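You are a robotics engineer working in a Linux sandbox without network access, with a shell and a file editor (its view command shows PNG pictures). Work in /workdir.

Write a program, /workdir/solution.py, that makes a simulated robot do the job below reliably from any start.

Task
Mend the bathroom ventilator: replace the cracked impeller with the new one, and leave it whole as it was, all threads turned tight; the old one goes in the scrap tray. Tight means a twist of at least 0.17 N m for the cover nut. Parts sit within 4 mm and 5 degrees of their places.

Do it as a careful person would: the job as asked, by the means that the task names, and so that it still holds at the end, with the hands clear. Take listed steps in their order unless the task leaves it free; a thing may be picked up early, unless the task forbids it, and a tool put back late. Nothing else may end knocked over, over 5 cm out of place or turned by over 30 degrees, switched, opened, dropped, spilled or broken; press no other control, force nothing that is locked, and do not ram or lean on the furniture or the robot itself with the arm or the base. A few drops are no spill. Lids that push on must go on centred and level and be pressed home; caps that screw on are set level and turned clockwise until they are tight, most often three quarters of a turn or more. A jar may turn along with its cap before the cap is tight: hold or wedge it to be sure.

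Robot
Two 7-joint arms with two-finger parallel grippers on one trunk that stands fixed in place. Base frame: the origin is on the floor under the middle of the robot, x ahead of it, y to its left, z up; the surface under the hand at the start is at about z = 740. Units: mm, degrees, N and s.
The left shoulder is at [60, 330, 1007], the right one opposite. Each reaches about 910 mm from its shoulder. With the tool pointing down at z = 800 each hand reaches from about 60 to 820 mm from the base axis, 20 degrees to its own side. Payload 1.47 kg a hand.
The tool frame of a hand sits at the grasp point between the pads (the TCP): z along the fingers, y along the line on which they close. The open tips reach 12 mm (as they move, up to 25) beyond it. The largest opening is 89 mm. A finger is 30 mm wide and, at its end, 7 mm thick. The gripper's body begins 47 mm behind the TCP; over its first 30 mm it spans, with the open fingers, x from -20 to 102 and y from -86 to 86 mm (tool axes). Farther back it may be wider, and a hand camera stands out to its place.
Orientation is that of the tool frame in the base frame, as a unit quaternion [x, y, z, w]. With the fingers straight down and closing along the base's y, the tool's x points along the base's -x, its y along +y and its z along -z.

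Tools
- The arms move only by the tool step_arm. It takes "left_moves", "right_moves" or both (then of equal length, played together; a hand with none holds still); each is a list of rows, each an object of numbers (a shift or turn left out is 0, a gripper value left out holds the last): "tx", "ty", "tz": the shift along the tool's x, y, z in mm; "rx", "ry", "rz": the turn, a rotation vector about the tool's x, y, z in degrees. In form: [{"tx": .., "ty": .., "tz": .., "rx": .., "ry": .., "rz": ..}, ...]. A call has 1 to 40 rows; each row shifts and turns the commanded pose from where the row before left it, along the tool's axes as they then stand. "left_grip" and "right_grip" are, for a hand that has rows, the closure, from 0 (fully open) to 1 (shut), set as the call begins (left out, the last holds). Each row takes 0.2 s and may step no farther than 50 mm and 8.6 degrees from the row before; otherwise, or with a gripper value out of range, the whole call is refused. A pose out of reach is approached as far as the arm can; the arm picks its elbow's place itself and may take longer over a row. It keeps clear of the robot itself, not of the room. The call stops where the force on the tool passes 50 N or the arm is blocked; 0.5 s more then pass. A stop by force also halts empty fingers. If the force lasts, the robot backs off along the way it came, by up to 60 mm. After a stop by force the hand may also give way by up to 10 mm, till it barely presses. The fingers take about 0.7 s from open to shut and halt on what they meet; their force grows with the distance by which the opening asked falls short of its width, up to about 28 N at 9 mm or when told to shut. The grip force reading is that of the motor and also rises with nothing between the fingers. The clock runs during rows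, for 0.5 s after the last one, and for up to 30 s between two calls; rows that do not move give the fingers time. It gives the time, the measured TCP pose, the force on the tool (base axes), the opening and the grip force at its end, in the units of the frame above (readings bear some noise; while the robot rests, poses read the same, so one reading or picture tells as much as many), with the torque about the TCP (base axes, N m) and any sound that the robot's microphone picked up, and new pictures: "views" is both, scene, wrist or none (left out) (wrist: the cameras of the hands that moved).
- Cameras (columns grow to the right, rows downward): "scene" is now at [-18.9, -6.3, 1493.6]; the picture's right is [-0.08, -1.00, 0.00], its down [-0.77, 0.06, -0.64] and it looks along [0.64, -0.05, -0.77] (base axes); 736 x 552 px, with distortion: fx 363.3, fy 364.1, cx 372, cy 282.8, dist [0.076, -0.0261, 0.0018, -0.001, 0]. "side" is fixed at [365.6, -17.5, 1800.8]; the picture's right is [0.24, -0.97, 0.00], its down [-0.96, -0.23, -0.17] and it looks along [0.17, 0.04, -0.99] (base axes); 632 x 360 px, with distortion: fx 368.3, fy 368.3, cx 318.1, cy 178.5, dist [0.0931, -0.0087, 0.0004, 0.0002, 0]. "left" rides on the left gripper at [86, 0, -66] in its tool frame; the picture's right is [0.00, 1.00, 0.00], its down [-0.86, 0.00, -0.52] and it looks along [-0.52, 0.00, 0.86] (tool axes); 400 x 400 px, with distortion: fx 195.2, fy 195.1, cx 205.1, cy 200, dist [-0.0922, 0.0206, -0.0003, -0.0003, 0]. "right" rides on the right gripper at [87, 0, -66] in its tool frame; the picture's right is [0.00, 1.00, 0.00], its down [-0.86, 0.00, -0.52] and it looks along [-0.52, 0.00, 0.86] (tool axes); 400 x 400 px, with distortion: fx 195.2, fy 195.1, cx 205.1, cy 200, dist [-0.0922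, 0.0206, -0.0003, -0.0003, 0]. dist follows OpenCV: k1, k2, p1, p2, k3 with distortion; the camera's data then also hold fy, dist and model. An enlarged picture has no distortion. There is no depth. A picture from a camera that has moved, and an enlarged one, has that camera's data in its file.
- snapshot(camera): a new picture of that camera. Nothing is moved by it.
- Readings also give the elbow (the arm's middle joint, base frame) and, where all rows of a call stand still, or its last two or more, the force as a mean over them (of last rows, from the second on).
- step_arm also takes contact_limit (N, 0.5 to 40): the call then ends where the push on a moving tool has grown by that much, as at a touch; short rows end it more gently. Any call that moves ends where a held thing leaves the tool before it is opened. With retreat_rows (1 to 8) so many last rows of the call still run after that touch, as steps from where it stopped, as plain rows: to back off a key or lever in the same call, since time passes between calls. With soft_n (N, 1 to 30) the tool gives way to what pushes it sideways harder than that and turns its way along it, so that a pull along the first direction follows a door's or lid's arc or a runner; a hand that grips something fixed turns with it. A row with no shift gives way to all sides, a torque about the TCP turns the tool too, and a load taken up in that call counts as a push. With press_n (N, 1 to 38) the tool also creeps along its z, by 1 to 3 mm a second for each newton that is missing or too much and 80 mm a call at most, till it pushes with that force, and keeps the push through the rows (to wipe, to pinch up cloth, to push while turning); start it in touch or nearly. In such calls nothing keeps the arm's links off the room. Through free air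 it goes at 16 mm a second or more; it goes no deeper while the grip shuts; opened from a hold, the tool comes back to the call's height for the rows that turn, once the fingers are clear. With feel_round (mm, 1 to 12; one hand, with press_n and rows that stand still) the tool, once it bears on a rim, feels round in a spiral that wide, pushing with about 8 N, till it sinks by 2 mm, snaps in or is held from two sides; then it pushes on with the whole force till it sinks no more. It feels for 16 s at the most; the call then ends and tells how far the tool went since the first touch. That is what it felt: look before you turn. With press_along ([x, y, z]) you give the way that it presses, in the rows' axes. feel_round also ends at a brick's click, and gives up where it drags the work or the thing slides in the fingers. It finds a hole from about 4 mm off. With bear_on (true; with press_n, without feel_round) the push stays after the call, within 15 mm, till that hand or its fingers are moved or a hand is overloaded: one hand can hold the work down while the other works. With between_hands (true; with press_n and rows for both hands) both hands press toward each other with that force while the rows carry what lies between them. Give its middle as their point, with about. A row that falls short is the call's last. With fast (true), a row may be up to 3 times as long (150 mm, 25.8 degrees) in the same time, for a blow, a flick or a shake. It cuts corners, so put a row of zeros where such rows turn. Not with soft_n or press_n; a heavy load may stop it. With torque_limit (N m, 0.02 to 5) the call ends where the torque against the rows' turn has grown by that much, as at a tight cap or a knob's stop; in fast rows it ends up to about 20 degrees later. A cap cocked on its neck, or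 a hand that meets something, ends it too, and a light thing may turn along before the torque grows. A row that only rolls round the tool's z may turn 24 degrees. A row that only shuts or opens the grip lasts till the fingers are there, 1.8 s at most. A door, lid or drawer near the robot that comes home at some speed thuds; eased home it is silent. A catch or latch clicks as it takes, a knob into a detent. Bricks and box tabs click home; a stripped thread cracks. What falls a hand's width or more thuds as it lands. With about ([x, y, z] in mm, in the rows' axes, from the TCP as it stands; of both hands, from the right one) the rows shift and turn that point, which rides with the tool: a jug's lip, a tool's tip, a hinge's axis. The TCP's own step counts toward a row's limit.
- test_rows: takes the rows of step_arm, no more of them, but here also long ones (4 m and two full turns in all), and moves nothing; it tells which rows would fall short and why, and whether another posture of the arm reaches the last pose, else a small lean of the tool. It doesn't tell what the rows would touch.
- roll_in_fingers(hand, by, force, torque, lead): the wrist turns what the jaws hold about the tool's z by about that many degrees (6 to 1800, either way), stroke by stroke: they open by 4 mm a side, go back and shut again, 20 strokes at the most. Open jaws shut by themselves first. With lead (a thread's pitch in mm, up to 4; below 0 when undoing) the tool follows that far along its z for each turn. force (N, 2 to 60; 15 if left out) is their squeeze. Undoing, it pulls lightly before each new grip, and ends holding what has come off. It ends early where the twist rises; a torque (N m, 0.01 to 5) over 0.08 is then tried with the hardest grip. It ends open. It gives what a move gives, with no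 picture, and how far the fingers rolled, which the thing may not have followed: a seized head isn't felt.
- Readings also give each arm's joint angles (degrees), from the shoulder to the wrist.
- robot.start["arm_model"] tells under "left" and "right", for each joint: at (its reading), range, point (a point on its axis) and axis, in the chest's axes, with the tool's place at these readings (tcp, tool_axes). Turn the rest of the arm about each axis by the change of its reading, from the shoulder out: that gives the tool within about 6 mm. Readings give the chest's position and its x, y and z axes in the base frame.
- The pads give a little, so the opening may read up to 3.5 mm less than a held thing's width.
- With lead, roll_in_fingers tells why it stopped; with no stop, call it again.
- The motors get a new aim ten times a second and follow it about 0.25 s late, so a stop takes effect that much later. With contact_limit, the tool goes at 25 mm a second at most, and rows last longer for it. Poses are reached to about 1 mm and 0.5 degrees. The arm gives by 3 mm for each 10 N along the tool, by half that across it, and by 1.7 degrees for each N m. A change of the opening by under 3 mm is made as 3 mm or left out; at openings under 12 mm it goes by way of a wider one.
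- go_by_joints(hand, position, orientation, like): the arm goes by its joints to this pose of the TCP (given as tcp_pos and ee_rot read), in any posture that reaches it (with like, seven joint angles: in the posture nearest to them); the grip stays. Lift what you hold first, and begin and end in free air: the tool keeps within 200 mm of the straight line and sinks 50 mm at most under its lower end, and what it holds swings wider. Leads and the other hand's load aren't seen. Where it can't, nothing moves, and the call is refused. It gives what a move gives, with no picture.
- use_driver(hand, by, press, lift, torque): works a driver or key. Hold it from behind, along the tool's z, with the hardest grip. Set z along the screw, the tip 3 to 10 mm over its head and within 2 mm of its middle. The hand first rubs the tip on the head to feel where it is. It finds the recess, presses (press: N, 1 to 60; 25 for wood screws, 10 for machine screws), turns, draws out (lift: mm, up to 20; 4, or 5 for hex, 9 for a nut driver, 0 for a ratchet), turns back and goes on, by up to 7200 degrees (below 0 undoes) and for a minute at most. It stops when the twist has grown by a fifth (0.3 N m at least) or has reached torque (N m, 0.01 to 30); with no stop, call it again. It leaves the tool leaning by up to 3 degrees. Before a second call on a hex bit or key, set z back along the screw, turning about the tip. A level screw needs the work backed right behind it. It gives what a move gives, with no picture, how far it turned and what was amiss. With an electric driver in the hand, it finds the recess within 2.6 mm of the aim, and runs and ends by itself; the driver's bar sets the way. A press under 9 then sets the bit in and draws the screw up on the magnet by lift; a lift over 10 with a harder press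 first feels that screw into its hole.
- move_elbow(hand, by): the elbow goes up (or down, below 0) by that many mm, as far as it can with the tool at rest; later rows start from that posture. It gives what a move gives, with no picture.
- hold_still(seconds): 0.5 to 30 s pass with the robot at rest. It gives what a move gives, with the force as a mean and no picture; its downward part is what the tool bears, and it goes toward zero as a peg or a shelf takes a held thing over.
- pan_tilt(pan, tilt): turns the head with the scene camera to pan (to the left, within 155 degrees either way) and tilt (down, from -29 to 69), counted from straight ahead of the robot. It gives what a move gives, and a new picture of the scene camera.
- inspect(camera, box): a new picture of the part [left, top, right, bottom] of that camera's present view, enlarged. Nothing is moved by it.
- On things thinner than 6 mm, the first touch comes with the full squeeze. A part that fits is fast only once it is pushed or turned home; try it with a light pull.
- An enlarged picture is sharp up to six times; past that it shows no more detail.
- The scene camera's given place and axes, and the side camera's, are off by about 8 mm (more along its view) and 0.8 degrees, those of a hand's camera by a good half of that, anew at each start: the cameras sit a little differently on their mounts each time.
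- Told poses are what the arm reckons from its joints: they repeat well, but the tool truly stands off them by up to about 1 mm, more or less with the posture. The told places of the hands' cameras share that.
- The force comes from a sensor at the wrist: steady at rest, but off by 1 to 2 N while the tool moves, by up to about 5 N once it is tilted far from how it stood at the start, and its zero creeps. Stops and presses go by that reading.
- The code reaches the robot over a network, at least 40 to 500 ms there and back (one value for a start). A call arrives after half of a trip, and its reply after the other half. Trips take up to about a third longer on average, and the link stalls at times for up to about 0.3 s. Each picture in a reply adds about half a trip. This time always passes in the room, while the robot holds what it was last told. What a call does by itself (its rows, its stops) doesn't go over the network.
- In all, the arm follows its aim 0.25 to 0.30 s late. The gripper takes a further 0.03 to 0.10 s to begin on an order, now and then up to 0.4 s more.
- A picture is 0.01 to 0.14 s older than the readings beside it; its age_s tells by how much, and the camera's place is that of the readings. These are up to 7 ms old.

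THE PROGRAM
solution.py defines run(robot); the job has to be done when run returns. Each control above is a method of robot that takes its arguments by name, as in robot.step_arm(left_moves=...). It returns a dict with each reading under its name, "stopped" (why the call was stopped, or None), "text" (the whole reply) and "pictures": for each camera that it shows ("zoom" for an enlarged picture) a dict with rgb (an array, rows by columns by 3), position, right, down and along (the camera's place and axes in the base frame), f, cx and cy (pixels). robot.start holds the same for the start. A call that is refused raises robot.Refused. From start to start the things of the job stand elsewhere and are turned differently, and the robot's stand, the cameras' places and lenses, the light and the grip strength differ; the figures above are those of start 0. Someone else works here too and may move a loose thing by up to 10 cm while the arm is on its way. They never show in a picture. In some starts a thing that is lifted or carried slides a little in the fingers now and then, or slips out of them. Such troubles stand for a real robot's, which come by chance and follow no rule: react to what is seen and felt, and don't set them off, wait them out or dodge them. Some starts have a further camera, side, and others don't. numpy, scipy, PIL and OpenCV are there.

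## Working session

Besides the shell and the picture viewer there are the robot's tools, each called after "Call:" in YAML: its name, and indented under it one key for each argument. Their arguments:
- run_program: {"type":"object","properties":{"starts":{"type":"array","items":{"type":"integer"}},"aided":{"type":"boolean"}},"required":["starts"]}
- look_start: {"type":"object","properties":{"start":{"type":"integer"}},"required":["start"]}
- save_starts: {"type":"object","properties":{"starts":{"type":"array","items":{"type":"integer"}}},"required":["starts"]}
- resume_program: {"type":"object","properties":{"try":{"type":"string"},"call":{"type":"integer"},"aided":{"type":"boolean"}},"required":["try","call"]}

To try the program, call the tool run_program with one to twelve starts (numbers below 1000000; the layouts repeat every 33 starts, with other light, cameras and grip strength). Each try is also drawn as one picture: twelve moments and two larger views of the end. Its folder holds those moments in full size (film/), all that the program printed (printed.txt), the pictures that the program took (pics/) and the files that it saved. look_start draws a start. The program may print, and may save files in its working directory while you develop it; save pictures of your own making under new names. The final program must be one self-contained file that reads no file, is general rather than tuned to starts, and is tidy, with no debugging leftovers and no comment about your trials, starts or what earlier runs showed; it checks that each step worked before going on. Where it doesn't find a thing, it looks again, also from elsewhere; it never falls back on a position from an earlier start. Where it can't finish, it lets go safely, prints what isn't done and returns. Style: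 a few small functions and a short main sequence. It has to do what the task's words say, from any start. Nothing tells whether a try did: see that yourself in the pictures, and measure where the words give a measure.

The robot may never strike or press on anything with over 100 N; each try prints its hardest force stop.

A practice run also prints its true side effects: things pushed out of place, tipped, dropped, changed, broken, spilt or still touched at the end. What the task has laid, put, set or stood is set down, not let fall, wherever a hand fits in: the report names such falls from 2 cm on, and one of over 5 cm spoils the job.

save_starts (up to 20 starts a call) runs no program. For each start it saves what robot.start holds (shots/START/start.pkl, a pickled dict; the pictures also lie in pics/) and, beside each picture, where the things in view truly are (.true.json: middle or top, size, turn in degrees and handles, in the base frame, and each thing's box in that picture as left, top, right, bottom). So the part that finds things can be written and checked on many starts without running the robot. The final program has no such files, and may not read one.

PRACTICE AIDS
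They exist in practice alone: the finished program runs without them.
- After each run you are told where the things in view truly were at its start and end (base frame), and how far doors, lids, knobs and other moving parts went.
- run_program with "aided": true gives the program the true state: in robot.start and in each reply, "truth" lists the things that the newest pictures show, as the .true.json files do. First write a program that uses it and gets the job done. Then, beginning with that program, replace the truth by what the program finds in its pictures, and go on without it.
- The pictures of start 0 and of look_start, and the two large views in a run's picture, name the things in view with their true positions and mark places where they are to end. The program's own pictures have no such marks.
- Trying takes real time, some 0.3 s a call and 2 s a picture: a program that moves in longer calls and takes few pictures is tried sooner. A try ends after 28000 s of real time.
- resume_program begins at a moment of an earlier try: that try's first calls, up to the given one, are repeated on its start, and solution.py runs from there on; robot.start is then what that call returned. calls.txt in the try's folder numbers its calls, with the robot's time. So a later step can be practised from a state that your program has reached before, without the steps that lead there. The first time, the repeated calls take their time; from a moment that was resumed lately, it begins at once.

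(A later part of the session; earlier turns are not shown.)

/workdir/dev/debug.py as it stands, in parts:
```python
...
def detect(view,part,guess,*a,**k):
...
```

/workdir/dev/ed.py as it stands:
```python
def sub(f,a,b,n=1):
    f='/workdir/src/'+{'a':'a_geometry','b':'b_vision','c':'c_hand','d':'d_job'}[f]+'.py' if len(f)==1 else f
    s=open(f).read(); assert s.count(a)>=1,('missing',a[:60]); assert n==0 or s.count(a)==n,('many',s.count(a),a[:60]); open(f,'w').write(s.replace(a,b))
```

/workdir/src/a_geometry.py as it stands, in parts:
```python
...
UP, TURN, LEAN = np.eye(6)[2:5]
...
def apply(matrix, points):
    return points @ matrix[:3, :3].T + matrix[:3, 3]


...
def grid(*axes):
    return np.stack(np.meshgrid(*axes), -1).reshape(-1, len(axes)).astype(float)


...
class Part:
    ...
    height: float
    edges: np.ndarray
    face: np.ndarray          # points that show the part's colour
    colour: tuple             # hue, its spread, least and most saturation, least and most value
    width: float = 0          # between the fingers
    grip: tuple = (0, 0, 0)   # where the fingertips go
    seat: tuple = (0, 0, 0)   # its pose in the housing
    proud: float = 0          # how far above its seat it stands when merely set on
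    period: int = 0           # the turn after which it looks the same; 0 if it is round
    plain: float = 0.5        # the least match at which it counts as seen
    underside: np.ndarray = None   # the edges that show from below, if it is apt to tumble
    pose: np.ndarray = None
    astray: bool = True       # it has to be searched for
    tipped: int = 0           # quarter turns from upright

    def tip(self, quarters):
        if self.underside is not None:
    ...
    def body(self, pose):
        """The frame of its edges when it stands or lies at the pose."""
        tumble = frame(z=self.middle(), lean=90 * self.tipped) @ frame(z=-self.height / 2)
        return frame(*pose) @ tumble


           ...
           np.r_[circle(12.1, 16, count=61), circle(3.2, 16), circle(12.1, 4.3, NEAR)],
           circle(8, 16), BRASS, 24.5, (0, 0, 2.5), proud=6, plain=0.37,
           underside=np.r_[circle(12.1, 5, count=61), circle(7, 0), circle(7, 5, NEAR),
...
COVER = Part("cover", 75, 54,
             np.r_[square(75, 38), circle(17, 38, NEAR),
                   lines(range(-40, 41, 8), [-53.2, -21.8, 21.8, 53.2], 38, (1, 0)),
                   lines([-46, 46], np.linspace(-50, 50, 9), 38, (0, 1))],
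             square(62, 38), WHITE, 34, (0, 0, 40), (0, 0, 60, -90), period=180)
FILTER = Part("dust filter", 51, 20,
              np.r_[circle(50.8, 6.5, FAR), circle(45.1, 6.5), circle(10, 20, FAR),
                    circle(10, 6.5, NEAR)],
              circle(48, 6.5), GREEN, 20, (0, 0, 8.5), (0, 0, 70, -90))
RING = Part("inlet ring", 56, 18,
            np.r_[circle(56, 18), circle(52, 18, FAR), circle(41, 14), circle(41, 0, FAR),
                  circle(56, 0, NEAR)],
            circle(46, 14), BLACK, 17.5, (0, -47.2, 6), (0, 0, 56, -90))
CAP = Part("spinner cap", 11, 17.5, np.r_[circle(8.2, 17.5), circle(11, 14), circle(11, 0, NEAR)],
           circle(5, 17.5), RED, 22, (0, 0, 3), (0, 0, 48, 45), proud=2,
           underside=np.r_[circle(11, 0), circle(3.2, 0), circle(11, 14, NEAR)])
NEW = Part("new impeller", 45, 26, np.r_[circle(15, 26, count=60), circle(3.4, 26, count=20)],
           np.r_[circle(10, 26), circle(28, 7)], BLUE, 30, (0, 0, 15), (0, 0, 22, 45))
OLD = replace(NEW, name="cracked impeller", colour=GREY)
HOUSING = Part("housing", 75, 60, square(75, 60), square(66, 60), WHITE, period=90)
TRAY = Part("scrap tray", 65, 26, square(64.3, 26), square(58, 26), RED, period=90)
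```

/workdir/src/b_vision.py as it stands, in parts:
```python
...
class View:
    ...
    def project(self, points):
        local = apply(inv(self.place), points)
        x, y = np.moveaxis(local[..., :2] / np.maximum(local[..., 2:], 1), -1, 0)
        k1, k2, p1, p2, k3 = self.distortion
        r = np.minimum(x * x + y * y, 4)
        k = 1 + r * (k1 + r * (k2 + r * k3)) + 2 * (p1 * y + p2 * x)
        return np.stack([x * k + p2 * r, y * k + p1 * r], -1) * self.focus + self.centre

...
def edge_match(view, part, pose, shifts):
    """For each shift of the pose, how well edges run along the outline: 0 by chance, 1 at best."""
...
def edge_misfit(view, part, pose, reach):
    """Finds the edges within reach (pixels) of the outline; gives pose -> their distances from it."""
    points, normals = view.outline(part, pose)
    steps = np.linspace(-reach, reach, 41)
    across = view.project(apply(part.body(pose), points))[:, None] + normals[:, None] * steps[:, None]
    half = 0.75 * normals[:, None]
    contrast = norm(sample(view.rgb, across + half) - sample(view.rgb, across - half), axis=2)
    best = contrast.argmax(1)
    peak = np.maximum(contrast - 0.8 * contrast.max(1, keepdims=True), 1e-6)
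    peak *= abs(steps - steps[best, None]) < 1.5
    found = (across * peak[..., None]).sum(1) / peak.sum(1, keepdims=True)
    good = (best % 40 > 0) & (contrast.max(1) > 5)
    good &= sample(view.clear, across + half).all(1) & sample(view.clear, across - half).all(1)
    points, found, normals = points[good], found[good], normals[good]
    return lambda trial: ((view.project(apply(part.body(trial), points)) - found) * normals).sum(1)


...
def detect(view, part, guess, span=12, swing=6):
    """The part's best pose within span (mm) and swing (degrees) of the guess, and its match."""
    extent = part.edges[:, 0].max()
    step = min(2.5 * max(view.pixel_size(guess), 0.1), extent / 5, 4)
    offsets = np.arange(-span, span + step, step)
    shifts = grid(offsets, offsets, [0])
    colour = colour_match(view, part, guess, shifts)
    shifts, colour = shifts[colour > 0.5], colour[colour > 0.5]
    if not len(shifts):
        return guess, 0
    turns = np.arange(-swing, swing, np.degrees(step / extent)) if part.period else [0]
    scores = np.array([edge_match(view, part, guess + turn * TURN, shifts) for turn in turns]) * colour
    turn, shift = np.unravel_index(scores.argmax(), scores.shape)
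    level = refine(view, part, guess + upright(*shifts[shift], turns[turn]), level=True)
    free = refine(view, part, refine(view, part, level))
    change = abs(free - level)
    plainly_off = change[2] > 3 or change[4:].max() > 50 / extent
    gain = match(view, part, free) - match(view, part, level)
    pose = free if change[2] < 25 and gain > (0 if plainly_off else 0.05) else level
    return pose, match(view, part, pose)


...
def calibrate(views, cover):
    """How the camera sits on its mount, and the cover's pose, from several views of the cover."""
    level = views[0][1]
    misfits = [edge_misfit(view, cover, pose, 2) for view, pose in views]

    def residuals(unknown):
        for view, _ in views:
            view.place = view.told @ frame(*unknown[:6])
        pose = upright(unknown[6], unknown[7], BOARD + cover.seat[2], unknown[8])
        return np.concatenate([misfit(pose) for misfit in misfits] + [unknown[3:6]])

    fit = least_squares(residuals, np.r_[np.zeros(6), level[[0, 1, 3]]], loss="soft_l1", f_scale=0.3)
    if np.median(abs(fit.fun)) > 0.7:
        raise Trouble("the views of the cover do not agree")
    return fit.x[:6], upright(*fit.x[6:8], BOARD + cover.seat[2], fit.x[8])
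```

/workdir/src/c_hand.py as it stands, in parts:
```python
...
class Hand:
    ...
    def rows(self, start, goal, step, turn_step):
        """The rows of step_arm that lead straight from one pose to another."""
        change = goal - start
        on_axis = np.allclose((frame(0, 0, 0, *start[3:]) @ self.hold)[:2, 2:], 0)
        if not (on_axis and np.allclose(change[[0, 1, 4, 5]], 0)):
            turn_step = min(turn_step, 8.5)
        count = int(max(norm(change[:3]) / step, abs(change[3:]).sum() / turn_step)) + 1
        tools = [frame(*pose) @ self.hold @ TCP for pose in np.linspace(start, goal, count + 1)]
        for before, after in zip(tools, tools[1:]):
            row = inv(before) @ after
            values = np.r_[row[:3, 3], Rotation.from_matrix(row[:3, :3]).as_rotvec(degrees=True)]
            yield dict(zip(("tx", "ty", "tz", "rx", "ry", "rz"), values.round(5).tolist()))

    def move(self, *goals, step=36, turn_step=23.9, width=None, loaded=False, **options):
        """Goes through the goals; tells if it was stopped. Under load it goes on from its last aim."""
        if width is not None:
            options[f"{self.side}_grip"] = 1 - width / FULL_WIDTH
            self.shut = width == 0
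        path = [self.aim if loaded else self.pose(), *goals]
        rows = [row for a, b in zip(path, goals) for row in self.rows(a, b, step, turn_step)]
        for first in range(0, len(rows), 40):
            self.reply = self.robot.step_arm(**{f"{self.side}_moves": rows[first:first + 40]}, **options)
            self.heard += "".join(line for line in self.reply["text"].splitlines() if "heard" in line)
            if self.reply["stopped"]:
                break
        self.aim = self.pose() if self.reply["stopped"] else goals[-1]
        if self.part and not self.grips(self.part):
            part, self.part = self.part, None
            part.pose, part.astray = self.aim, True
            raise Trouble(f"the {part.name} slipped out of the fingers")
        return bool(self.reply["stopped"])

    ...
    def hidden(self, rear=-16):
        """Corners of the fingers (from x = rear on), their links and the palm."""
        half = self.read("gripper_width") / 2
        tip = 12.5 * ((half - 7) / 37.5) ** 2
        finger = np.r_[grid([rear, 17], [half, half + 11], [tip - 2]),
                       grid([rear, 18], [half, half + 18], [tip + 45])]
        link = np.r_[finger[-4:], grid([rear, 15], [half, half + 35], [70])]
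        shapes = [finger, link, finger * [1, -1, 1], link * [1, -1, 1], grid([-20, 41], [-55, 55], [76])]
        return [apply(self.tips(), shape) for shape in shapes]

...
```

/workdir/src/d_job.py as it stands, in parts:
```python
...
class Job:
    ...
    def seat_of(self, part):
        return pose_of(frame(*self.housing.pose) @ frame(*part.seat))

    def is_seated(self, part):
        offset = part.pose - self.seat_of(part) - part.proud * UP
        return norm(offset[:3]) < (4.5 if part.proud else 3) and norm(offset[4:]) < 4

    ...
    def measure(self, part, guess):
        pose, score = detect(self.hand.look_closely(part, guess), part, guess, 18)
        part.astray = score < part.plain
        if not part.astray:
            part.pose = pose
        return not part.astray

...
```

```bash
cd /workdir && cat src/d_job.py
```

```text
# ---------------------------------------------------------------- the job

STROKE = 310             # degrees of the wrist; the thread rises by 1 mm a turn
SNUG, TIGHT = 0.15, (0.2, 0.25, 0.3, 0.36)   # N m
LOOKOUTS = [(560, 120), (440, 240), (520, -30), (560, 380)]
ROUND_VIEWS = [(-135, 0, 0, 30), (-60, -50, 50, 15), (30, -50, -50, 50), (110, 0, 0, 15)]


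class Job:
    def __init__(self, robot):
        self.hand, self.helper = Hand(robot, "left"), Hand(robot, "right")
        self.nuts = [replace(NUT, name="near cover nut", seat=(-59, 59, 98, -90)),
                     replace(NUT, name="far cover nut", seat=(59, -59, 98, -90))]
        self.cover, self.filter, self.ring, self.cap, self.old, self.new, self.housing, self.tray = (
            replace(part) for part in (COVER, FILTER, RING, CAP, OLD, NEW, HOUSING, TRAY))
        self.fitted = {*self.nuts, self.cover, self.filter, self.ring, self.cap, self.old}
        self.home = None   # where the housing belongs

    def seat_of(self, part):
        return pose_of(frame(*self.housing.pose) @ frame(*part.seat))

    def is_seated(self, part):
        offset = part.pose - self.seat_of(part) - part.proud * UP
        return norm(offset[:3]) < (4.5 if part.proud else 3) and norm(offset[4:]) < 4

    def berth(self):
        """The nearest pose of the housing at which the upright hand reaches both nuts."""
        far = self.seat_of(self.nuts[1])
        way = (self.hand.shoulder - far[:2]) / norm(self.hand.shoulder - far[:2])
        return self.housing.pose + upright(*way * max(self.hand.overreach(far) + 10, 0), 0)

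    def off_centre(self, pose):
        return abs(apply(inv(frame(*self.housing.pose)), pose[:3])[:2]).max()

    # ------------------------------------------------------------ finding

    def spot(self, part):
        """The part's likeliest pose in a wide picture, or None."""
        twins = [hull(nut, nut.pose) for nut in self.nuts if part in self.nuts and nut is not part]
        view, (x, y) = self.hand.look(twins), self.hand.aim[:2]
        turn = (*part.seat, 0)[3] if part.pose is None else part.pose[3]
        loose = part.width and part not in self.fitted
        best, least = None, 0.7 * part.plain
        for z in [BOARD + part.seat[2]] + [BOARD, TABLE] * loose:
            pose, score = detect(view, part, upright(x, y, z, turn), 400, part.period / 2)
            borne = not loose or (z > BOARD) == (self.off_centre(pose) < 75)
            if score > least and borne and self.hand.overreach(pose) < 150:
                best, least = upright(*pose[:2], z, pose[3]), score
        return best

    def guesses(self, part):
        """Where the part may be: where it last was, then wherever it shows from some lookout."""
        lookouts = [(*place, 1060) for place in LOOKOUTS]
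        if part.pose is not None:
            lookouts.insert(0, (*np.clip(part.pose[:2], (380, 0), (600, 420)), 980))
        if not part.astray:
            yield part.pose
        for place in lookouts:
            tips = frame(*place, self.hand.heading(place) - 150)
            self.hand.travel(pose_of(tips @ inv(self.hand.hold)))
            if (pose := self.spot(part)) is not None:
                yield pose
        raise Trouble(f"the {part.name} is not to be seen")

    def sight(self, part, turn, back=55):
        """Measures a large part's pose from beside it, whatever the hand holds."""
        for x, y, _, own_turn, *_ in self.guesses(part):
            self.hand.travel(pose_of(frame(x, y, CLEAR + 15, turn) @ frame(-back)))
            pose = recognise(self.hand.look(), part, upright(x, y, BOARD + part.seat[2], own_turn))
            if pose is not None:
                part.pose, part.astray = pose, False
                return

    def sight_ventilator(self, turn=-90):
        """Measures the housing's pose; if someone has moved it, it belongs in the new place."""
        expected = self.housing.pose
        if self.cover in self.fitted:
            self.sight(self.cover, turn)
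            self.follow_cover()
        else:
            self.sight(self.housing, turn, 160 if self.hand.part is self.cover else 55)
        if self.off_centre(expected) > 22:
            self.home = self.home + self.housing.pose - expected

    def follow_cover(self):
        self.housing.pose = pose_of(frame(*self.cover.pose) @ inv(frame(*self.cover.seat)))
        self.housing.astray = False

    def survey(self):
        """Finds the ventilator, and learns from views round it how the camera is mounted."""
        hand, views = self.hand, []
        self.helper.square_up()
        self.helper.travel(RIGHT_HOME, width=0)
        hand.go_home()
        self.sight(self.cover, -135)
        for turn, *offset in ROUND_VIEWS:
            hand.travel(pose_of(frame(*self.cover.pose[:2], CLEAR, turn) @ frame(*offset)))
            view = hand.look()
            if (pose := recognise(view, self.cover, self.cover.pose)) is not None:
                views.append((view, refine(view, self.cover, pose)))
        if len(views) < 3:
            raise Trouble("the cover does not show from all sides")
        hand.mount, self.cover.pose = calibrate(views, self.cover)
        self.follow_cover()
        self.home = self.housing.pose
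        for part in self.fitted:
            part.pose = self.seat_of(part)
        for part in (self.new, self.tray):
            part.pose, part.astray = next(self.guesses(part)), False

    def facing(self, part, pose):
        """A pose of the part that looks the same but is turned to suit the arm."""
        heading, turn = self.hand.heading(pose), pose[3]
        if part not in self.fitted and self.hand.overreach(pose) > 0:
            turn = heading
        elif part not in self.fitted and 20 < self.off_centre(pose) < 180:
            turn = bearing(self.housing.pose, pose)
            turn -= wrap(turn - self.housing.pose[3], 90)
        change = heading + np.clip(wrap(turn - heading), -155, 155) - pose[3]
        if part.period:
            change -= wrap(change, part.period)
        return pose_of(frame(*pose) @ frame(turn=change))

    def locate(self, part, goal=None):
        """Measures the part's pose from close above, with the hand ready to bring it to the goal."""
        hand = self.hand
        for count, guess in enumerate(self.guesses(part)):
            beyond = max(hand.overreach(pose) for pose in (guess, goal) if pose is not None)
            lean = np.arcsin(np.clip((beyond + 10) / WRIST, 0.375, 0.55)) if beyond > 0 else 0
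            hand.set_hold(frame(*part.grip) @ frame(z=12 * np.tan(lean), lean=np.degrees(lean)))
            guess = self.facing(part, guess + 70 * count * (part in self.nuts) * TURN)
            hand.travel(guess + 50 * UP, width=part.width + 16)
            if part.astray and part not in self.fitted:
                guess = self.how_it_lies(part, guess)
                hand.travel(guess + 50 * UP)
            if self.measure(part, guess):
                return

    def how_it_lies(self, part, guess):
        """Finds which way up and how high a strayed part lies; gives a better guess."""
        view, results = self.hand.look_closely(part, guess), []
        for quarters in range(1 if part.underside is None else 3):
            part.tip(quarters)
            results += [(*detect(view, part, guess + z * UP, 18, 180 if part.tipped else 6), quarters)
                        for z in (-9, 0, 9)]
        pose, _, quarters = max(results, key=lambda result: result[1])
        part.tip(quarters)
        return upright(*pose[:4])

    def measure(self, part, guess):
        pose, score = detect(self.hand.look_closely(part, guess), part, guess, 18)
        part.astray = score < part.plain
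        if not part.astray:
            part.pose = pose
        return not part.astray

    def free_place(self, part):
        """A place near the ventilator where the picture shows bare, flat ground all round."""
        x, y = self.berth()[:2]
        lookout = x - 210, y + 150
        self.hand.travel(upright(*lookout, 1090, self.hand.heading(lookout) - 155))
        view = self.hand.look()
        xs, ys = np.arange(-400, 140, 2), np.arange(-160, 520, 2)
        offsets = grid(xs, ys)
        pixels = view.project(grid(x + xs, y + ys, [BOARD]))
        slopes = sample(view.slopes, pixels)
        bare = (slopes[:, 0] + slopes[:, 2] < 0.03 ** 2) & (sample(view.clear, pixels) > 0)
        bare = np.pad(np.uint8(bare).reshape(len(ys), len(xs)), 1)
        room = 2 * cv2.distanceTransform(bare, cv2.DIST_C, 3)[1:-1, 1:-1].ravel()
        spare = room - max(part.radius + 14, 38, 32 - part.grip[1])
        places = offsets + (x, y)
        usable = (spare > -10) & (abs(offsets).max(1) > 185) & (places[:, 0] > 330)
        usable &= offsets[:, 1] < (370 if part.tipped else 450)
        usable &= norm(places - self.hand.shoulder, axis=1) < REACH - 30
        if not usable.any():
            raise Trouble(f"there is no room for the {part.name}")
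        cost = norm(offsets, axis=1) + np.maximum(np.minimum(2 * spare, 60), -200 * spare)
        for tall, swing in ((self.cover, (135, 245)), (self.housing, (165, 355))):
            gap = (abs(places - tall.pose[:2]) - swing).max(1)
            cost += 50 * part.tipped * np.maximum(-gap, 0)
        best = np.where(usable, cost, np.inf).argmin()
        return upright(*places[best], BOARD, 90 if part.tipped else part.seat[3])

    # ------------------------------------------------------------ handling

    def straddle(self, part):
        """Brings the open fingers down round the part."""
        hand = self.hand
        hand.travel(part.pose + 30 * UP)
        if hand.lower(hand.aim - 30 * UP) and hand.aim[2] > part.pose[2] + 3:
            hand.move(hand.aim + 30 * UP)
            part.astray = True
            raise Trouble(f"the fingers met something at the {part.name}")

    def grasp(self, part):
        self.straddle(part)
        self.hand.move(self.hand.aim, width=0)
        if not self.hand.grips(part):
            part.astray = True
            raise Trouble(f"the fingers missed the {part.name}")

    def lift(self, part):
        """Lifts the gripped part without force, up to carrying height."""
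        hand = self.hand
        hand.part = part
        self.fitted.discard(part)
        if hand.move(hand.aim + 25 * UP, step=5, contact_limit=7, loaded=True):
            hand.lower(hand.aim - 25 * UP, 8)
            hand.release(40)
            if norm((part.pose - self.seat_of(part))[:2]) < 5:
                self.fitted.add(part)
            raise Trouble(f"the {part.name} is stuck")
        hand.move(hand.aim + max(CLEAR - hand.aim[2], 0) * UP)

    def check_hold(self, part):
        """Looks at how the part sits in the fingers, and keeps the part at the hand's aim."""
        hand, aim = self.hand, self.hand.aim
        if self.measure(part, hand.pose()):
            hand.set_hold(inv(frame(*part.pose)) @ hand.tips())
        hand.move(aim)

    def set_down(self, part, place):
        hand = self.hand
        hand.travel(place + 35 * UP)
        self.check_hold(part)
        if not hand.lower(hand.aim - 55 * UP, 3) or hand.aim[2] > place[2] + 6:
            hand.move(hand.aim + 60 * UP)
            raise Trouble(f"the {part.name} found no flat ground")
        x, y, z, turn = hand.pose()[:4]
        part.pose, part.astray = upright(x, y, place[2] if z > BOARD - 4.5 else TABLE, turn), False
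        hand.release(50)

    def stand_up(self, part):
        """Sets a tumbled part down and tips it upright, by a quarter turn for each new grip."""
        hand = self.hand
        hand.go_home()
        self.set_down(part, self.free_place(part))
        hand.set_hold(frame(7.5, 0, -2.5))
        above, part.astray = part.pose + 22 * UP, True
        while part.tipped and not hand.move(above + 55 * LEAN, contact_limit=10):
            hand.lower(part.pose + part.middle() * UP + 55 * LEAN)
            hand.move(hand.aim, width=0)
            hand.move(above + 55 * LEAN, above - 25 * LEAN, contact_limit=10)
            hand.lower(hand.aim - 14 * UP, 3)
            hand.move(hand.aim, width=part.width + 14, loaded=True)
            part.tip(part.tipped - 1)
        hand.move(hand.aim + 25 * UP, part.pose + 70 * UP)

    def feel_into(self, part, seat):
        """Lowers the part into its seat; while it stands on a rim, tries spots on a spiral."""
        hand = self.hand
        for count in range(16):
            offset = count ** 0.5 * np.array([1.3 * np.cos(2.4 * count), 0.9 * np.sin(2.4 * count)])
            spot = pose_of(frame(*seat) @ frame(*offset))
            over = [hand.aim + 3 * UP, spot + (hand.aim[2] + 3 - spot[2]) * UP] if count else []
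            hand.move(hand.aim, *over, spot - 4 * UP, step=2.5, contact_limit=5, loaded=count > 0)
            if hand.aim[2] < seat[2] + part.proud + 2.5:
                return
        hand.move(seat + 45 * UP, step=10)
        raise Trouble(f"the {part.name} did not go into its seat")

    def slide(self, goal):
        """Slides the closed ventilator by the cover's knob, with its weight taken off."""
        hand, cover = self.hand, self.cover
        for tolerance in (2.5, 2.5, 4, 8):
            self.sight_ventilator()
            if norm((self.housing.pose - goal)[[0, 1, 3]]) < tolerance:
                return
            self.locate(cover)
            self.grasp(cover)
            end = pose_of(frame(*goal) @ frame(*cover.seat))
            hand.move(hand.aim + 6 * UP, step=2, loaded=True)
            hand.move(end + 6 * UP, step=4, turn_step=1, contact_limit=15, loaded=True)
            hand.move(hand.aim + (end - hand.aim) * UP, step=2, loaded=True)
            cover.pose = hand.pose()
            self.follow_cover()
            hand.release(40)
        raise Trouble("the ventilator does not slide to its place")

    # ------------------------------------------------------------ nuts

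    def strokes(self, nut, way):
        """Grips the nut anew and yields the end of the stroke; way is 1 to undo, -1 to do up."""
        hand, bottom = self.hand, BOARD + nut.seat[2]
        self.draw_near()
        height = np.clip(nut.pose[2] - bottom, 0, nut.proud)
        nut.pose, nut.astray = self.seat_of(nut) + height * UP, False
        self.locate(nut)
        self.straddle(nut)
        turn = hand.heading(nut.pose) - way * STROKE / 2
        for _ in range(nut.proud + (4 if way > 0 else 12)):
            first = upright(*nut.pose[:3], turn)
            hand.move(upright(*first[:3], hand.aim[3]), first, width=nut.width + 12, loaded=True)
            hand.move(first, width=0)
            if not hand.grips(nut):
                break
            nut.pose[2] = np.clip(nut.pose[2] + way * STROKE / 360, bottom, bottom + nut.proud)
            yield upright(*nut.pose[:3], turn + way * STROKE)
        raise Trouble(f"the {nut.name} does not follow its thread")

    def unscrew(self, nut):
        """Turns the nut till a light pull lifts it."""
        hand = self.hand
        for end in self.strokes(nut, 1):
            hand.move(end, loaded=True)
            if end[2] >= BOARD + nut.seat[2] + nut.proud:
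                hand.move(end + 6 * UP, step=1.2, contact_limit=4, loaded=True)
                if hand.aim[2] > end[2] + 3:
                    return

    def tighten(self, nut):
        """Runs the nut down till it is snug, then twists it as hard as the grip allows."""
        hand, torques = self.hand, []
        for end in self.strokes(nut, -1):
            if torques:
                if hand.move(hand.aim - 30 * TURN, turn_step=3.5, torque_limit=torques.pop(), loaded=True):
                    break
            elif hand.move(end, torque_limit=SNUG, loaded=True):
                torques = list(TIGHT)
        hand.release(50)
        if not self.measure(nut, nut.pose) or nut.pose[2] > self.seat_of(nut)[2] + 3:
            raise Trouble(f"the {nut.name} is not down on the cover")

    # ------------------------------------------------------------ cap

    def pull_off(self, cap):
        """Pulls the gripped cap off its shaft while the other hand holds the housing down."""
        helper = self.helper
        corner = pose_of(frame(*self.housing.pose) @ frame(-44, -44, 60, 135, 0, -38))
        aside = corner + upright(-70, -70, 80)
        try:
            helper.travel(aside)
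            helper.move(corner + 15 * UP)
            if not helper.lower(corner - 6 * UP):
                raise Trouble("the right hand did not reach the housing")
            down = (helper.tips() @ TCP)[:3, :3].T @ (-0.19, -0.19, -0.96)
            helper.move(*[helper.aim] * 4, press_n=30, press_along=down.tolist(), bear_on=True)
            self.hand.move(self.hand.aim + 35 * UP, step=2.5, loaded=True)
        finally:
            helper.move(helper.aim + 50 * UP, step=12, loaded=True)
            helper.move(aside, RIGHT_HOME)

    def press_home(self, cap):
        hand = self.hand
        self.locate(cap)
        hand.set_hold(frame(z=cap.height))
        hand.travel(cap.pose + 12 * UP, width=0)
        touched = hand.lower(hand.aim - 18 * UP)
        for force in (20, 28, 38):
            if touched and "snap" not in hand.heard:
                hand.move(*[hand.aim] * 3, press_n=force, loaded=True)
        hand.move(hand.aim + 45 * UP, step=12, loaded=True)
        if "snap" not in hand.heard:
            raise Trouble("the cap did not snap home")

    # ------------------------------------------------------------ steps

    def pick_up(self, part, goal):
        """Gets the part into the hand, the right way up."""
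        for _ in range(3):
            if self.hand.part is not part:
                self.take(part, goal)
            if not part.tipped:
                return
            self.stand_up(part)
        raise Trouble(f"the {part.name} does not stay upright")

    def take(self, part, goal):
        if part in self.fitted and part in self.nuts:
            self.unscrew(part)
        else:
            if part in self.fitted:
                self.sight_ventilator(part.seat[3])
                part.pose, part.astray = self.seat_of(part), False
            self.locate(part, goal)
            self.grasp(part)
            if part in self.fitted and part is self.cap:
                self.pull_off(part)
        self.lift(part)

    def get_ready(self):
        """Lets go of what the hand does not carry, and straightens a twisted arm."""
        hand = self.hand
        if not hand.part:
            if hand.shut:
                hand.release(40)
            hand.set_hold(np.eye(4))
            if abs(hand.read("joint angles")[2]) > 35:
                hand.go_home()

    def draw_near(self):
        """Brings the far nut within reach, moving the new impeller out of the way."""
        self.sight_ventilator()
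        if norm(self.berth() - self.housing.pose) > 7:
            if self.new not in self.fitted and abs(self.new.pose - self.berth())[:2].max() < 150:
                self.take_off(self.new)
            self.slide(self.berth())

    def push_back(self):
        self.sight_ventilator()
        self.slide(self.home)

    def take_off(self, part):
        place = self.free_place(part)
        self.pick_up(part, place)
        self.set_down(part, place)

    def scrap(self, part):
        self.pick_up(part, self.tray.pose)
        turn = self.hand.heading(self.tray.pose)
        self.sight(self.tray, turn, 90)
        self.set_down(part, upright(*self.tray.pose[:2], BOARD + 4, turn))
        self.sight(self.tray, turn)
        if not self.measure(part, part.pose) or norm((part.pose - self.tray.pose)[:3]) > 25:
            raise Trouble(f"the {part.name} is not in the tray")

    def put_on(self, part):
        hand = self.hand
        self.pick_up(part, self.seat_of(part))
        self.sight_ventilator(self.seat_of(part)[3])
        seat = self.seat_of(part)
        hand.travel(seat + 45 * UP)
        self.check_hold(part)
        hand.heard = ""
        self.feel_into(part, seat)
        part.pose = seat + part.proud * UP
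        hand.release(50)
        if not (self.measure(part, part.pose) and self.is_seated(part)):
            raise Trouble(f"the {part.name} does not sit right")
        if part is self.cover:
            part.seat = pose_of(inv(frame(*self.housing.pose)) @ frame(*part.pose))
        self.fitted.add(part)

    def stand_clear(self):
        """Sets down what the hand still holds, and takes it away from the work."""
        if self.hand.part:
            self.take_off(self.hand.part)
            self.get_ready()
        self.hand.travel(HOME)


def describe(step, *parts):
    return " ".join([step.__name__.replace("_", " "), *(part.name for part in parts)])


def attempt(job, step, *parts):
    """Runs a step until it works, four times at the most; tells if it did."""
    for _ in range(4):
        try:
            job.get_ready()
            step(*parts)
            return True
        except (Trouble, job.hand.robot.Refused) as trouble:
            print(f"{describe(step, *parts)}: {trouble}")
    return False


def run(robot):
    job = Job(robot)
    stack = [job.cover, job.filter, job.ring]
    steps = [(job.survey,), (job.draw_near,)]
    steps += [(job.take_off, part) for part in [*job.nuts, *stack, job.cap]]
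    steps += [(job.scrap, job.old), (job.put_on, job.new)]
    steps += [(job.put_on, job.cap), (job.press_home, job.cap)]
    steps += [(job.put_on, part) for part in reversed(stack)]
    steps += [(step, nut) for step in (job.put_on, job.tighten) for nut in job.nuts]
    steps += [(job.push_back,)]
    while steps and attempt(job, *steps[0]):
        steps.pop(0)
    attempt(job, job.stand_clear)
    if steps:
        print("Not done:", ", ".join(describe(*step) for step in steps))
```

```bash
cd /workdir && cat dev/b.sh dev/debug.py dev/r.sh dev/ed.py && awk 'length > 100 {print FILENAME": "FNR": "length}' src/*.py
```

```text
#!/bin/bash
# build solution.py with logging; args: [state file to resume] [step key to stop at]
cd /workdir; cat src/*.py dev/debug.py > solution.py
[ -n "$1" ] && echo "RESUME='/workdir/$1'" >> solution.py
[ -n "$2" ] && echo "UNTIL='$2'" >> solution.py
python3 -m py_compile solution.py


# ---- development logging
import time as _t, pickle as _p, traceback as _tb
_L=open('log.txt','w',buffering=1);_S={'n':0,'truth':[],'t0':_t.time(),'pic':0}
_f=lambda v,n=1:' '.join('%.*f'%(n,x) for x in np.ravel(v))
def _log(*a): print(*a,file=_L)
class _R:
    def __init__(s,r): s._r=r; s.start=r.start if 'left' in r.start.get('pictures',{}) else {**r.start,'pictures':r.snapshot(camera='left')['pictures']}; s.Refused=r.Refused
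    def __getattr__(s,k):
        def call(**a):
            _S['n']+=1; r=getattr(s._r,k)(**a)
            if r.get('pictures'): _S['truth']=r.get('truth',[]); _S['pic']=_S['n']; _S['p']=list(r['pictures'].values())[0]
            return r
        return call
_move=Hand.move
def _m(s,*g,**k):
    try: return _move(s,*g,**k)
    finally:
        r=s.reply; extra=[l[:150] for l in r['text'].split('\n') if l and not l.startswith(('left_','right_','left joints','right joints','stopped','chest','head','clock','stops so'))]
        who=[x.name for x in _tb.extract_stack()[-4:-1] if x.name not in('w','attempt','_m3')]
        _log('M',_S['n'],'%.0f'%r['clock'],s.side[0],'/'.join(who[-2:]),'@',_f(s.pose(),1),'|e',_f((s.pose()-g[-1])[:4]),'|F',_f(s.read('contact_force')),'|T',_f(s.read('wrist_torque')[2],2),'|w',s.read('gripper_width'),'|q',_f(s.read('joint angles')[:3],0),(r['stopped'] or '')[8:75],extra or '')
Hand.move=_m
_detect=detect
_N={'cover':'louvred cover','housing':'ventilator housing','near cover nut':'cover nut','far cover nut':'cover nut'}
def detect(view,part,guess,*a,**k):
    t=_t.time();pose,score=_detect(view,part,guess,*a,**k);t=_t.time()-t
    T=[x for x in _S['truth'] if x['name']==_N.get(part.name,part.name)];tr=''
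    if T:
        x=min(T,key=lambda x:norm(np.array(x['centre'])-pose[:3]));mid=apply(part.body(pose),np.array([0,0,part.height/2]))
        tr='|true '+_f(x['centre'],0)+' tilt %s yaw %s err '%(x['tilt'],x['yaw'])+_f(mid-x['centre'])
    _log('D',_S['pic'],part.name+'*'*part.tipped,'%.2f'%score,_f(pose),'|d',_f(pose-guess),'|free',_f(refine(view,part,pose)-pose) if score else '',tr,'%.1fs'%t)
    _p.dump((view.place,cv2.imencode('.png',view.clear)[1],part.name,guess,a,k,pose,_S['truth'],(cv2.imencode('.png',_S['p']['rgb'])[1],{k:v for k,v in _S['p'].items() if k!='rgb'})),open('d%03d.pkl'%_S['pic'],'wb'))
    return pose,score
_cal=calibrate
def calibrate(*a):
    r=_cal(*a);_log('C',_f(r[0],2),_f(r[1],2));return r
_attempt=attempt
def attempt(job,step,*parts,**k):
    _log('S',_S['n'],step.__name__,[p.name for p in parts],'real %.0f'%(_t.time()-_S['t0']))
    every=[*job.nuts,job.cover,job.filter,job.ring,job.cap,job.old,job.new,job.housing,job.tray]
    key=step.__name__+''.join(p.name for p in parts)
    if _S.get('resume'):
        st=_S['resume']
        if st['key']!=key: return True
        _S['resume']=None;job.hand.mount=st['mount'];job.fitted=set();job.home=st['home'][0] if type(st['home'])==tuple else st['home']
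        for p in every:
            p.pose,p.seat,f=st['parts'][p.name];p.astray=p.pose is None
            if f: job.fitted.add(p)
    if _S.get('until')==key: _S['over']=True
    if _S.get('over'): return True
    _p.dump(dict(key=key,home=job.home,mount=job.hand.mount,parts={p.name:(p.pose,p.seat,p in job.fitted) for p in every}),open('state%03d.pkl'%_S['n'],'wb'))
    def w(*a):
        try: step(*a)
        except Trouble as e: _log('X',_S['n'],e); raise
    w.__name__=step.__name__
    return _attempt(job,w,*parts,**k)
_run=run
RESUME=None;UNTIL=None
def run(robot):
    if RESUME: _S['resume']=_p.load(open(RESUME,'rb'));_S['n']=int(RESUME[-7:-4])
    _S['until']=UNTIL
    _run(_R(robot));_log('END real %.0f'%(_t.time()-_S['t0']))
#!/bin/bash
# r.sh prefix : short report of each run
cd /workdir; for d in runs/$1*; do echo "== $d  $(tail -1 $d/log.txt)"; grep -E "leant|blocked|out of reach|thud|crack" $d/log.txt | grep -v "^[DS]" | sed -E 's/\|e .*\|q//' | cut -c1-220 | head -5; grep -E "^[XC]" $d/log.txt; grep feel_into $d/log.txt | awk '{if($2!=p+1)printf " | "; printf "."; p=$2}'; echo; done
def sub(f,a,b,n=1):
    f='/workdir/src/'+{'a':'a_geometry','b':'b_vision','c':'c_hand','d':'d_job'}[f]+'.py' if len(f)==1 else f
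    s=open(f).read(); assert s.count(a)>=1,('missing',a[:60]); assert n==0 or s.count(a)==n,('many',s.count(a),a[:60]); open(f,'w').write(s.replace(a,b))
src/b_vision.py: 84: 102
src/b_vision.py: 87: 102
src/b_vision.py: 124: 103
src/b_vision.py: 155: 101
src/c_hand.py: 63: 103
src/c_hand.py: 70: 105
src/c_hand.py: 71: 102
src/c_hand.py: 125: 105
src/d_job.py: 14: 101
src/d_job.py: 125: 101
src/d_job.py: 144: 102
src/d_job.py: 316: 107
```

```bash
cd /workdir/dev && cat > /tmp/e1.py <<'EOF'
from ed import *
# 1 spiral
sub('d','''        hand = self.hand
        for count in range(16):
            offset = count ** 0.5 * np.array([1.3 * np.cos(2.4 * count), 0.9 * np.sin(2.4 * count)])
''','''        hand, spread = self.hand, (1.3, 0.9) if part.radius > 20 else (0.65, 0.65)
        for count in range(16):
            offset = count ** 0.5 * np.array([np.cos(2.4 * count), np.sin(2.4 * count)]) * spread
''')
# 2 misfit
sub('d','''    def is_seated(self, part):
        offset = part.pose - self.seat_of(part) - part.proud * UP
        return norm(offset[:3]) < (4.5 if part.proud else 3) and norm(offset[4:]) < 4
''','''    def misfit(self, part):
        """How far the rim of a part that has just been set on is from where it should be."""
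        offset = part.pose - self.seat_of(part) - part.proud * UP
        return norm(offset[:3]) + np.radians(norm(offset[4:])) * part.radius
''')
sub('d','''        if not (self.measure(part, part.pose) and self.is_seated(part)):
            raise Trouble''','''        if not self.measure(part, part.pose) or self.misfit(part) > part.play:
            part.play += 1
            raise Trouble''')
sub('a','''    period: int = 0 ''','''    play: float = 3           # how far off its seat it may seem; more after each new try
    period: int = 0 ''')
sub('a',"proud=6, plain=0.37,","proud=6, play=5, plain=0.37,")
sub('a',"(0, 0, 48, 45), proud=2,","(0, 0, 48, 45), proud=2, play=5,")
# 3 rows
sub('c','''        if not (on_axis and np.allclose(change[[0, 1, 4, 5]], 0)):
''','''        rolls = np.allclose(change[[0, 1, 4, 5]], 0) and abs(change[2]) < abs(change[3]) / 300
        if not (on_axis and rolls):
''')
# long lines
sub('b','''"""Finds the edges within reach (pixels) of the outline; gives pose -> their distances from it."""''','''"""Finds edges within reach (pixels) of the outline; gives pose -> their distances from it."""''')
sub('b','''    across = view.project(apply(part.body(pose), points))[:, None] + normals[:, None] * steps[:, None]
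''','''    pixels = view.project(apply(part.body(pose), points))
    across = pixels[:, None] + normals[:, None] * steps[:, None]
''')
sub('b','''    scores = np.array([edge_match(view, part, guess + turn * TURN, shifts) for turn in turns]) * colour
''','''    scores = colour * [edge_match(view, part, guess + turn * TURN, shifts) for turn in turns]
''')
sub('b','''    fit = least_squares(residuals, np.r_[np.zeros(6), level[[0, 1, 3]]], loss="soft_l1", f_scale=0.3)
''','''    start = np.r_[np.zeros(6), views[0][1][[0, 1, 3]]]
    fit = least_squares(residuals, start, loss="soft_l1", f_scale=0.3)
''')
sub('b','''    level = views[0][1]
''','')
sub('c','''"""Goes through the goals; tells if it was stopped. Under load it goes on from its last aim."""''','''"""Goes through the goals, if loaded then on from its last aim; tells if it was stopped."""''')
sub('c','''            self.reply = self.robot.step_arm(**{f"{self.side}_moves": rows[first:first + 40]}, **options)
            self.heard += "".join(line for line in self.reply["text"].splitlines() if "heard" in line)
''','''            options[f"{self.side}_moves"] = rows[first:first + 40]
            self.reply = self.robot.step_arm(**options)
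            self.heard += str([line for line in self.reply["text"].splitlines() if "heard" in line])
''')
sub('c','''        shapes = [finger, link, finger * [1, -1, 1], link * [1, -1, 1], grid([-20, 41], [-55, 55], [76])]
''','''        palm = grid([-20, 41], [-55, 55], [76])
        shapes = [finger, link, finger * [1, -1, 1], link * [1, -1, 1], palm]
''')
sub('d','''        self.cover, self.filter, self.ring, self.cap, self.old, self.new, self.housing, self.tray = (
            replace(part) for part in (COVER, FILTER, RING, CAP, OLD, NEW, HOUSING, TRAY))
''','''        self.cover, self.filter, self.ring, self.cap = map(replace, (COVER, FILTER, RING, CAP))
        self.old, self.new, self.housing, self.tray = map(replace, (OLD, NEW, HOUSING, TRAY))
''')
sub('d','''"""Measures the part's pose from close above, with the hand ready to bring it to the goal."""''','''"""Measures the part's pose from close above, with the hand set to take it to the goal."""''')
sub('d','''            results += [(*detect(view, part, guess + z * UP, 18, 180 if part.tipped else 6), quarters)
                        for z in (-9, 0, 9)]
''','''            for z in (-9, 0, 9):
                pose, score = detect(view, part, guess + z * UP, 18, 180 if part.tipped else 6)
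                results.append((score, quarters, pose))
''')
sub('d','''        pose, _, quarters = max(results, key=lambda result: result[1])
''','''        _, quarters, pose = max(results, key=lambda result: result[0])
''')
sub('d','''                if hand.move(hand.aim - 30 * TURN, turn_step=3.5, torque_limit=torques.pop(), loaded=True):
''','''                end = hand.aim - 30 * TURN
                if hand.move(end, turn_step=3.5, torque_limit=torques.pop(), loaded=True):
''')
EOF
python3 /tmp/e1.py 2>&1 || PYTHONPATH=. python3 /tmp/e1.py; cd ..; awk 'length > 100 {print FILENAME": "FNR": "length}' src/*.py; dev/b.sh; python3 -m pyflakes <(cat src/*.py) 2>&1 | head
```

```text
Traceback (most recent call last):
  File "/tmp/e1.py", line 1, in <module>
    from ed import *
ModuleNotFoundError: No module named 'ed'
python3.13: No module named pyflakes
```

```bash
cd /workdir && for d in runs/024*; do echo == $d; grep -E "tighten" $d/log.txt | grep -E "^M" | grep -E "torque|twist" | cut -c1-260; done
```

```text
== runs/024_start1
M 401 737 l tighten @ 566.5 157.7 846.5 -171.6 0.3 -0.3 |e -0.3 -0.2 -0.5 2.1 |F -0.7 -0.3 0.3 |T -0.09 |w 24.0 |q 26 19 -8 in row 13 (left hand): the torque grew by the amount asked; the com 
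M 404 745 l tighten @ 566.6 158.2 846.7 108.8 0.3 0.1 |e -0.2 0.3 -0.3 2.6 |F -0.5 -0.4 -0.4 |T -0.11 |w 24.0 |q 64 27 -51 in row 9 (left hand): the torque grew by the amount asked; the comm 
M 436 826 l tighten @ 684.2 38.2 846.9 -172.4 -0.2 0.0 |e -0.5 -2.0 -0.1 7.5 |F -1.0 -0.8 -0.6 |T -0.03 |w 24.4 |q 17 52 16 in row 13 (left hand): the torque grew by the amount asked; the com 
M 439 832 l tighten @ 684.3 40.2 846.7 117.6 0.1 0.1 |e -0.5 0.0 -0.3 17.5 |F 0.1 -0.4 -0.5 |T -0.21 |w 23.6 |q 40 55 -31 in row 5 (left hand): the torque grew by the amount asked; the comm 
== runs/024_start16
M 413 725 l tighten @ 589.6 217.7 846.6 -166.2 0.2 -0.3 |e -0.4 0.1 -0.4 0.8 |F 0.0 0.4 1.2 |T -0.18 |w 24.0 |q 3 20 10 in row 13 (left hand): the torque grew by the amount asked; the com 
M 422 741 l tighten @ 589.7 217.6 847.0 142.3 -0.1 -0.0 |e -0.3 0.0 0.0 29.3 |F -0.6 0.2 0.5 |T -0.05 |w 24.3 |q 41 22 -32 in row 2 (left hand): the torque grew by the amount asked; the comm 
M 452 814 l tighten @ 707.7 100.5 846.9 -171.3 -0.0 -0.1 |e -0.0 -0.3 -0.1 3.2 |F -0.8 1.1 1.3 |T -0.15 |w 25.0 |q 10 53 19 in row 13 (left hand): the torque grew by the amount asked; the com 
M 455 821 l tighten @ 708.2 100.9 847.3 120.4 -0.0 0.0 |e 0.5 0.1 0.3 14.9 |F 0.8 0.9 0.0 |T -0.16 |w 24.0 |q 34 54 -29 in row 6 (left hand): the torque grew by the amount asked; the comm 
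== runs/024_start17
M 361 786 l tighten @ 585.2 199.9 846.6 -165.4 -0.2 -0.1 |e 0.0 -0.1 -0.4 3.5 |F 0.3 0.4 0.2 |T -0.11 |w 24.0 |q 11 19 3 in row 13 (left hand): the torque grew by the amount asked; the com 
M 364 795 l tighten @ 584.7 200.3 847.2 117.2 -0.1 0.1 |e -0.5 0.3 0.2 6.1 |F 2.5 0.3 0.1 |T -0.05 |w 24.0 |q 47 23 -37 in row 8 (left hand): the torque grew by the amount asked; the comm 
M 396 884 l tighten @ 701.3 80.4 846.8 -175.6 0.1 -0.0 |e -1.7 -2.9 -0.2 0.3 |F 0.5 -0.1 0.2 |T 0.00 |w 24.7 |q 11 53 21 in row 13 (left hand): the torque grew by the amount asked; the com 
M 399 894 l tighten @ 702.0 80.0 846.5 111.3 -0.2 0.4 |e -1.0 -3.4 -0.5 7.3 |F 1.2 0.1 0.2 |T -0.16 |w 24.0 |q 33 54 -24 in row 8 (left hand): the torque grew by the amount asked; the comm 
== runs/024_start7
M 382 738 l tighten @ 589.4 215.2 846.4 -163.6 -0.0 0.0 |e -0.6 -0.2 -0.6 3.6 |F 0.0 -0.2 1.2 |T -0.09 |w 24.4 |q 8 19 4 in row 13 (left hand): the torque grew by the amount asked; the com 
M 388 750 l tighten @ 589.6 215.8 847.2 139.0 0.5 -0.1 |e -0.4 0.4 0.2 26.2 |F 0.1 0.2 1.0 |T -0.29 |w 23.5 |q 48 25 -40 in row 3 (left hand): the torque grew by the amount asked; the comm 
M 420 830 l tighten @ 708.0 98.0 846.6 -171.2 0.1 -0.0 |e 0.1 -0.6 -0.4 3.5 |F 0.4 0.2 1.7 |T -0.08 |w 24.4 |q 10 53 19 in row 13 (left hand): the torque grew by the amount asked; the com 
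M 423 837 l tighten @ 708.0 98.6 846.6 118.3 -0.0 -0.2 |e -0.0 0.0 -0.4 13.0 |F 0.8 -0.3 0.9 |T -0.22 |w 23.5 |q 34 54 -29 in row 6 (left hand): the torque grew by the amount asked; the comm 
```

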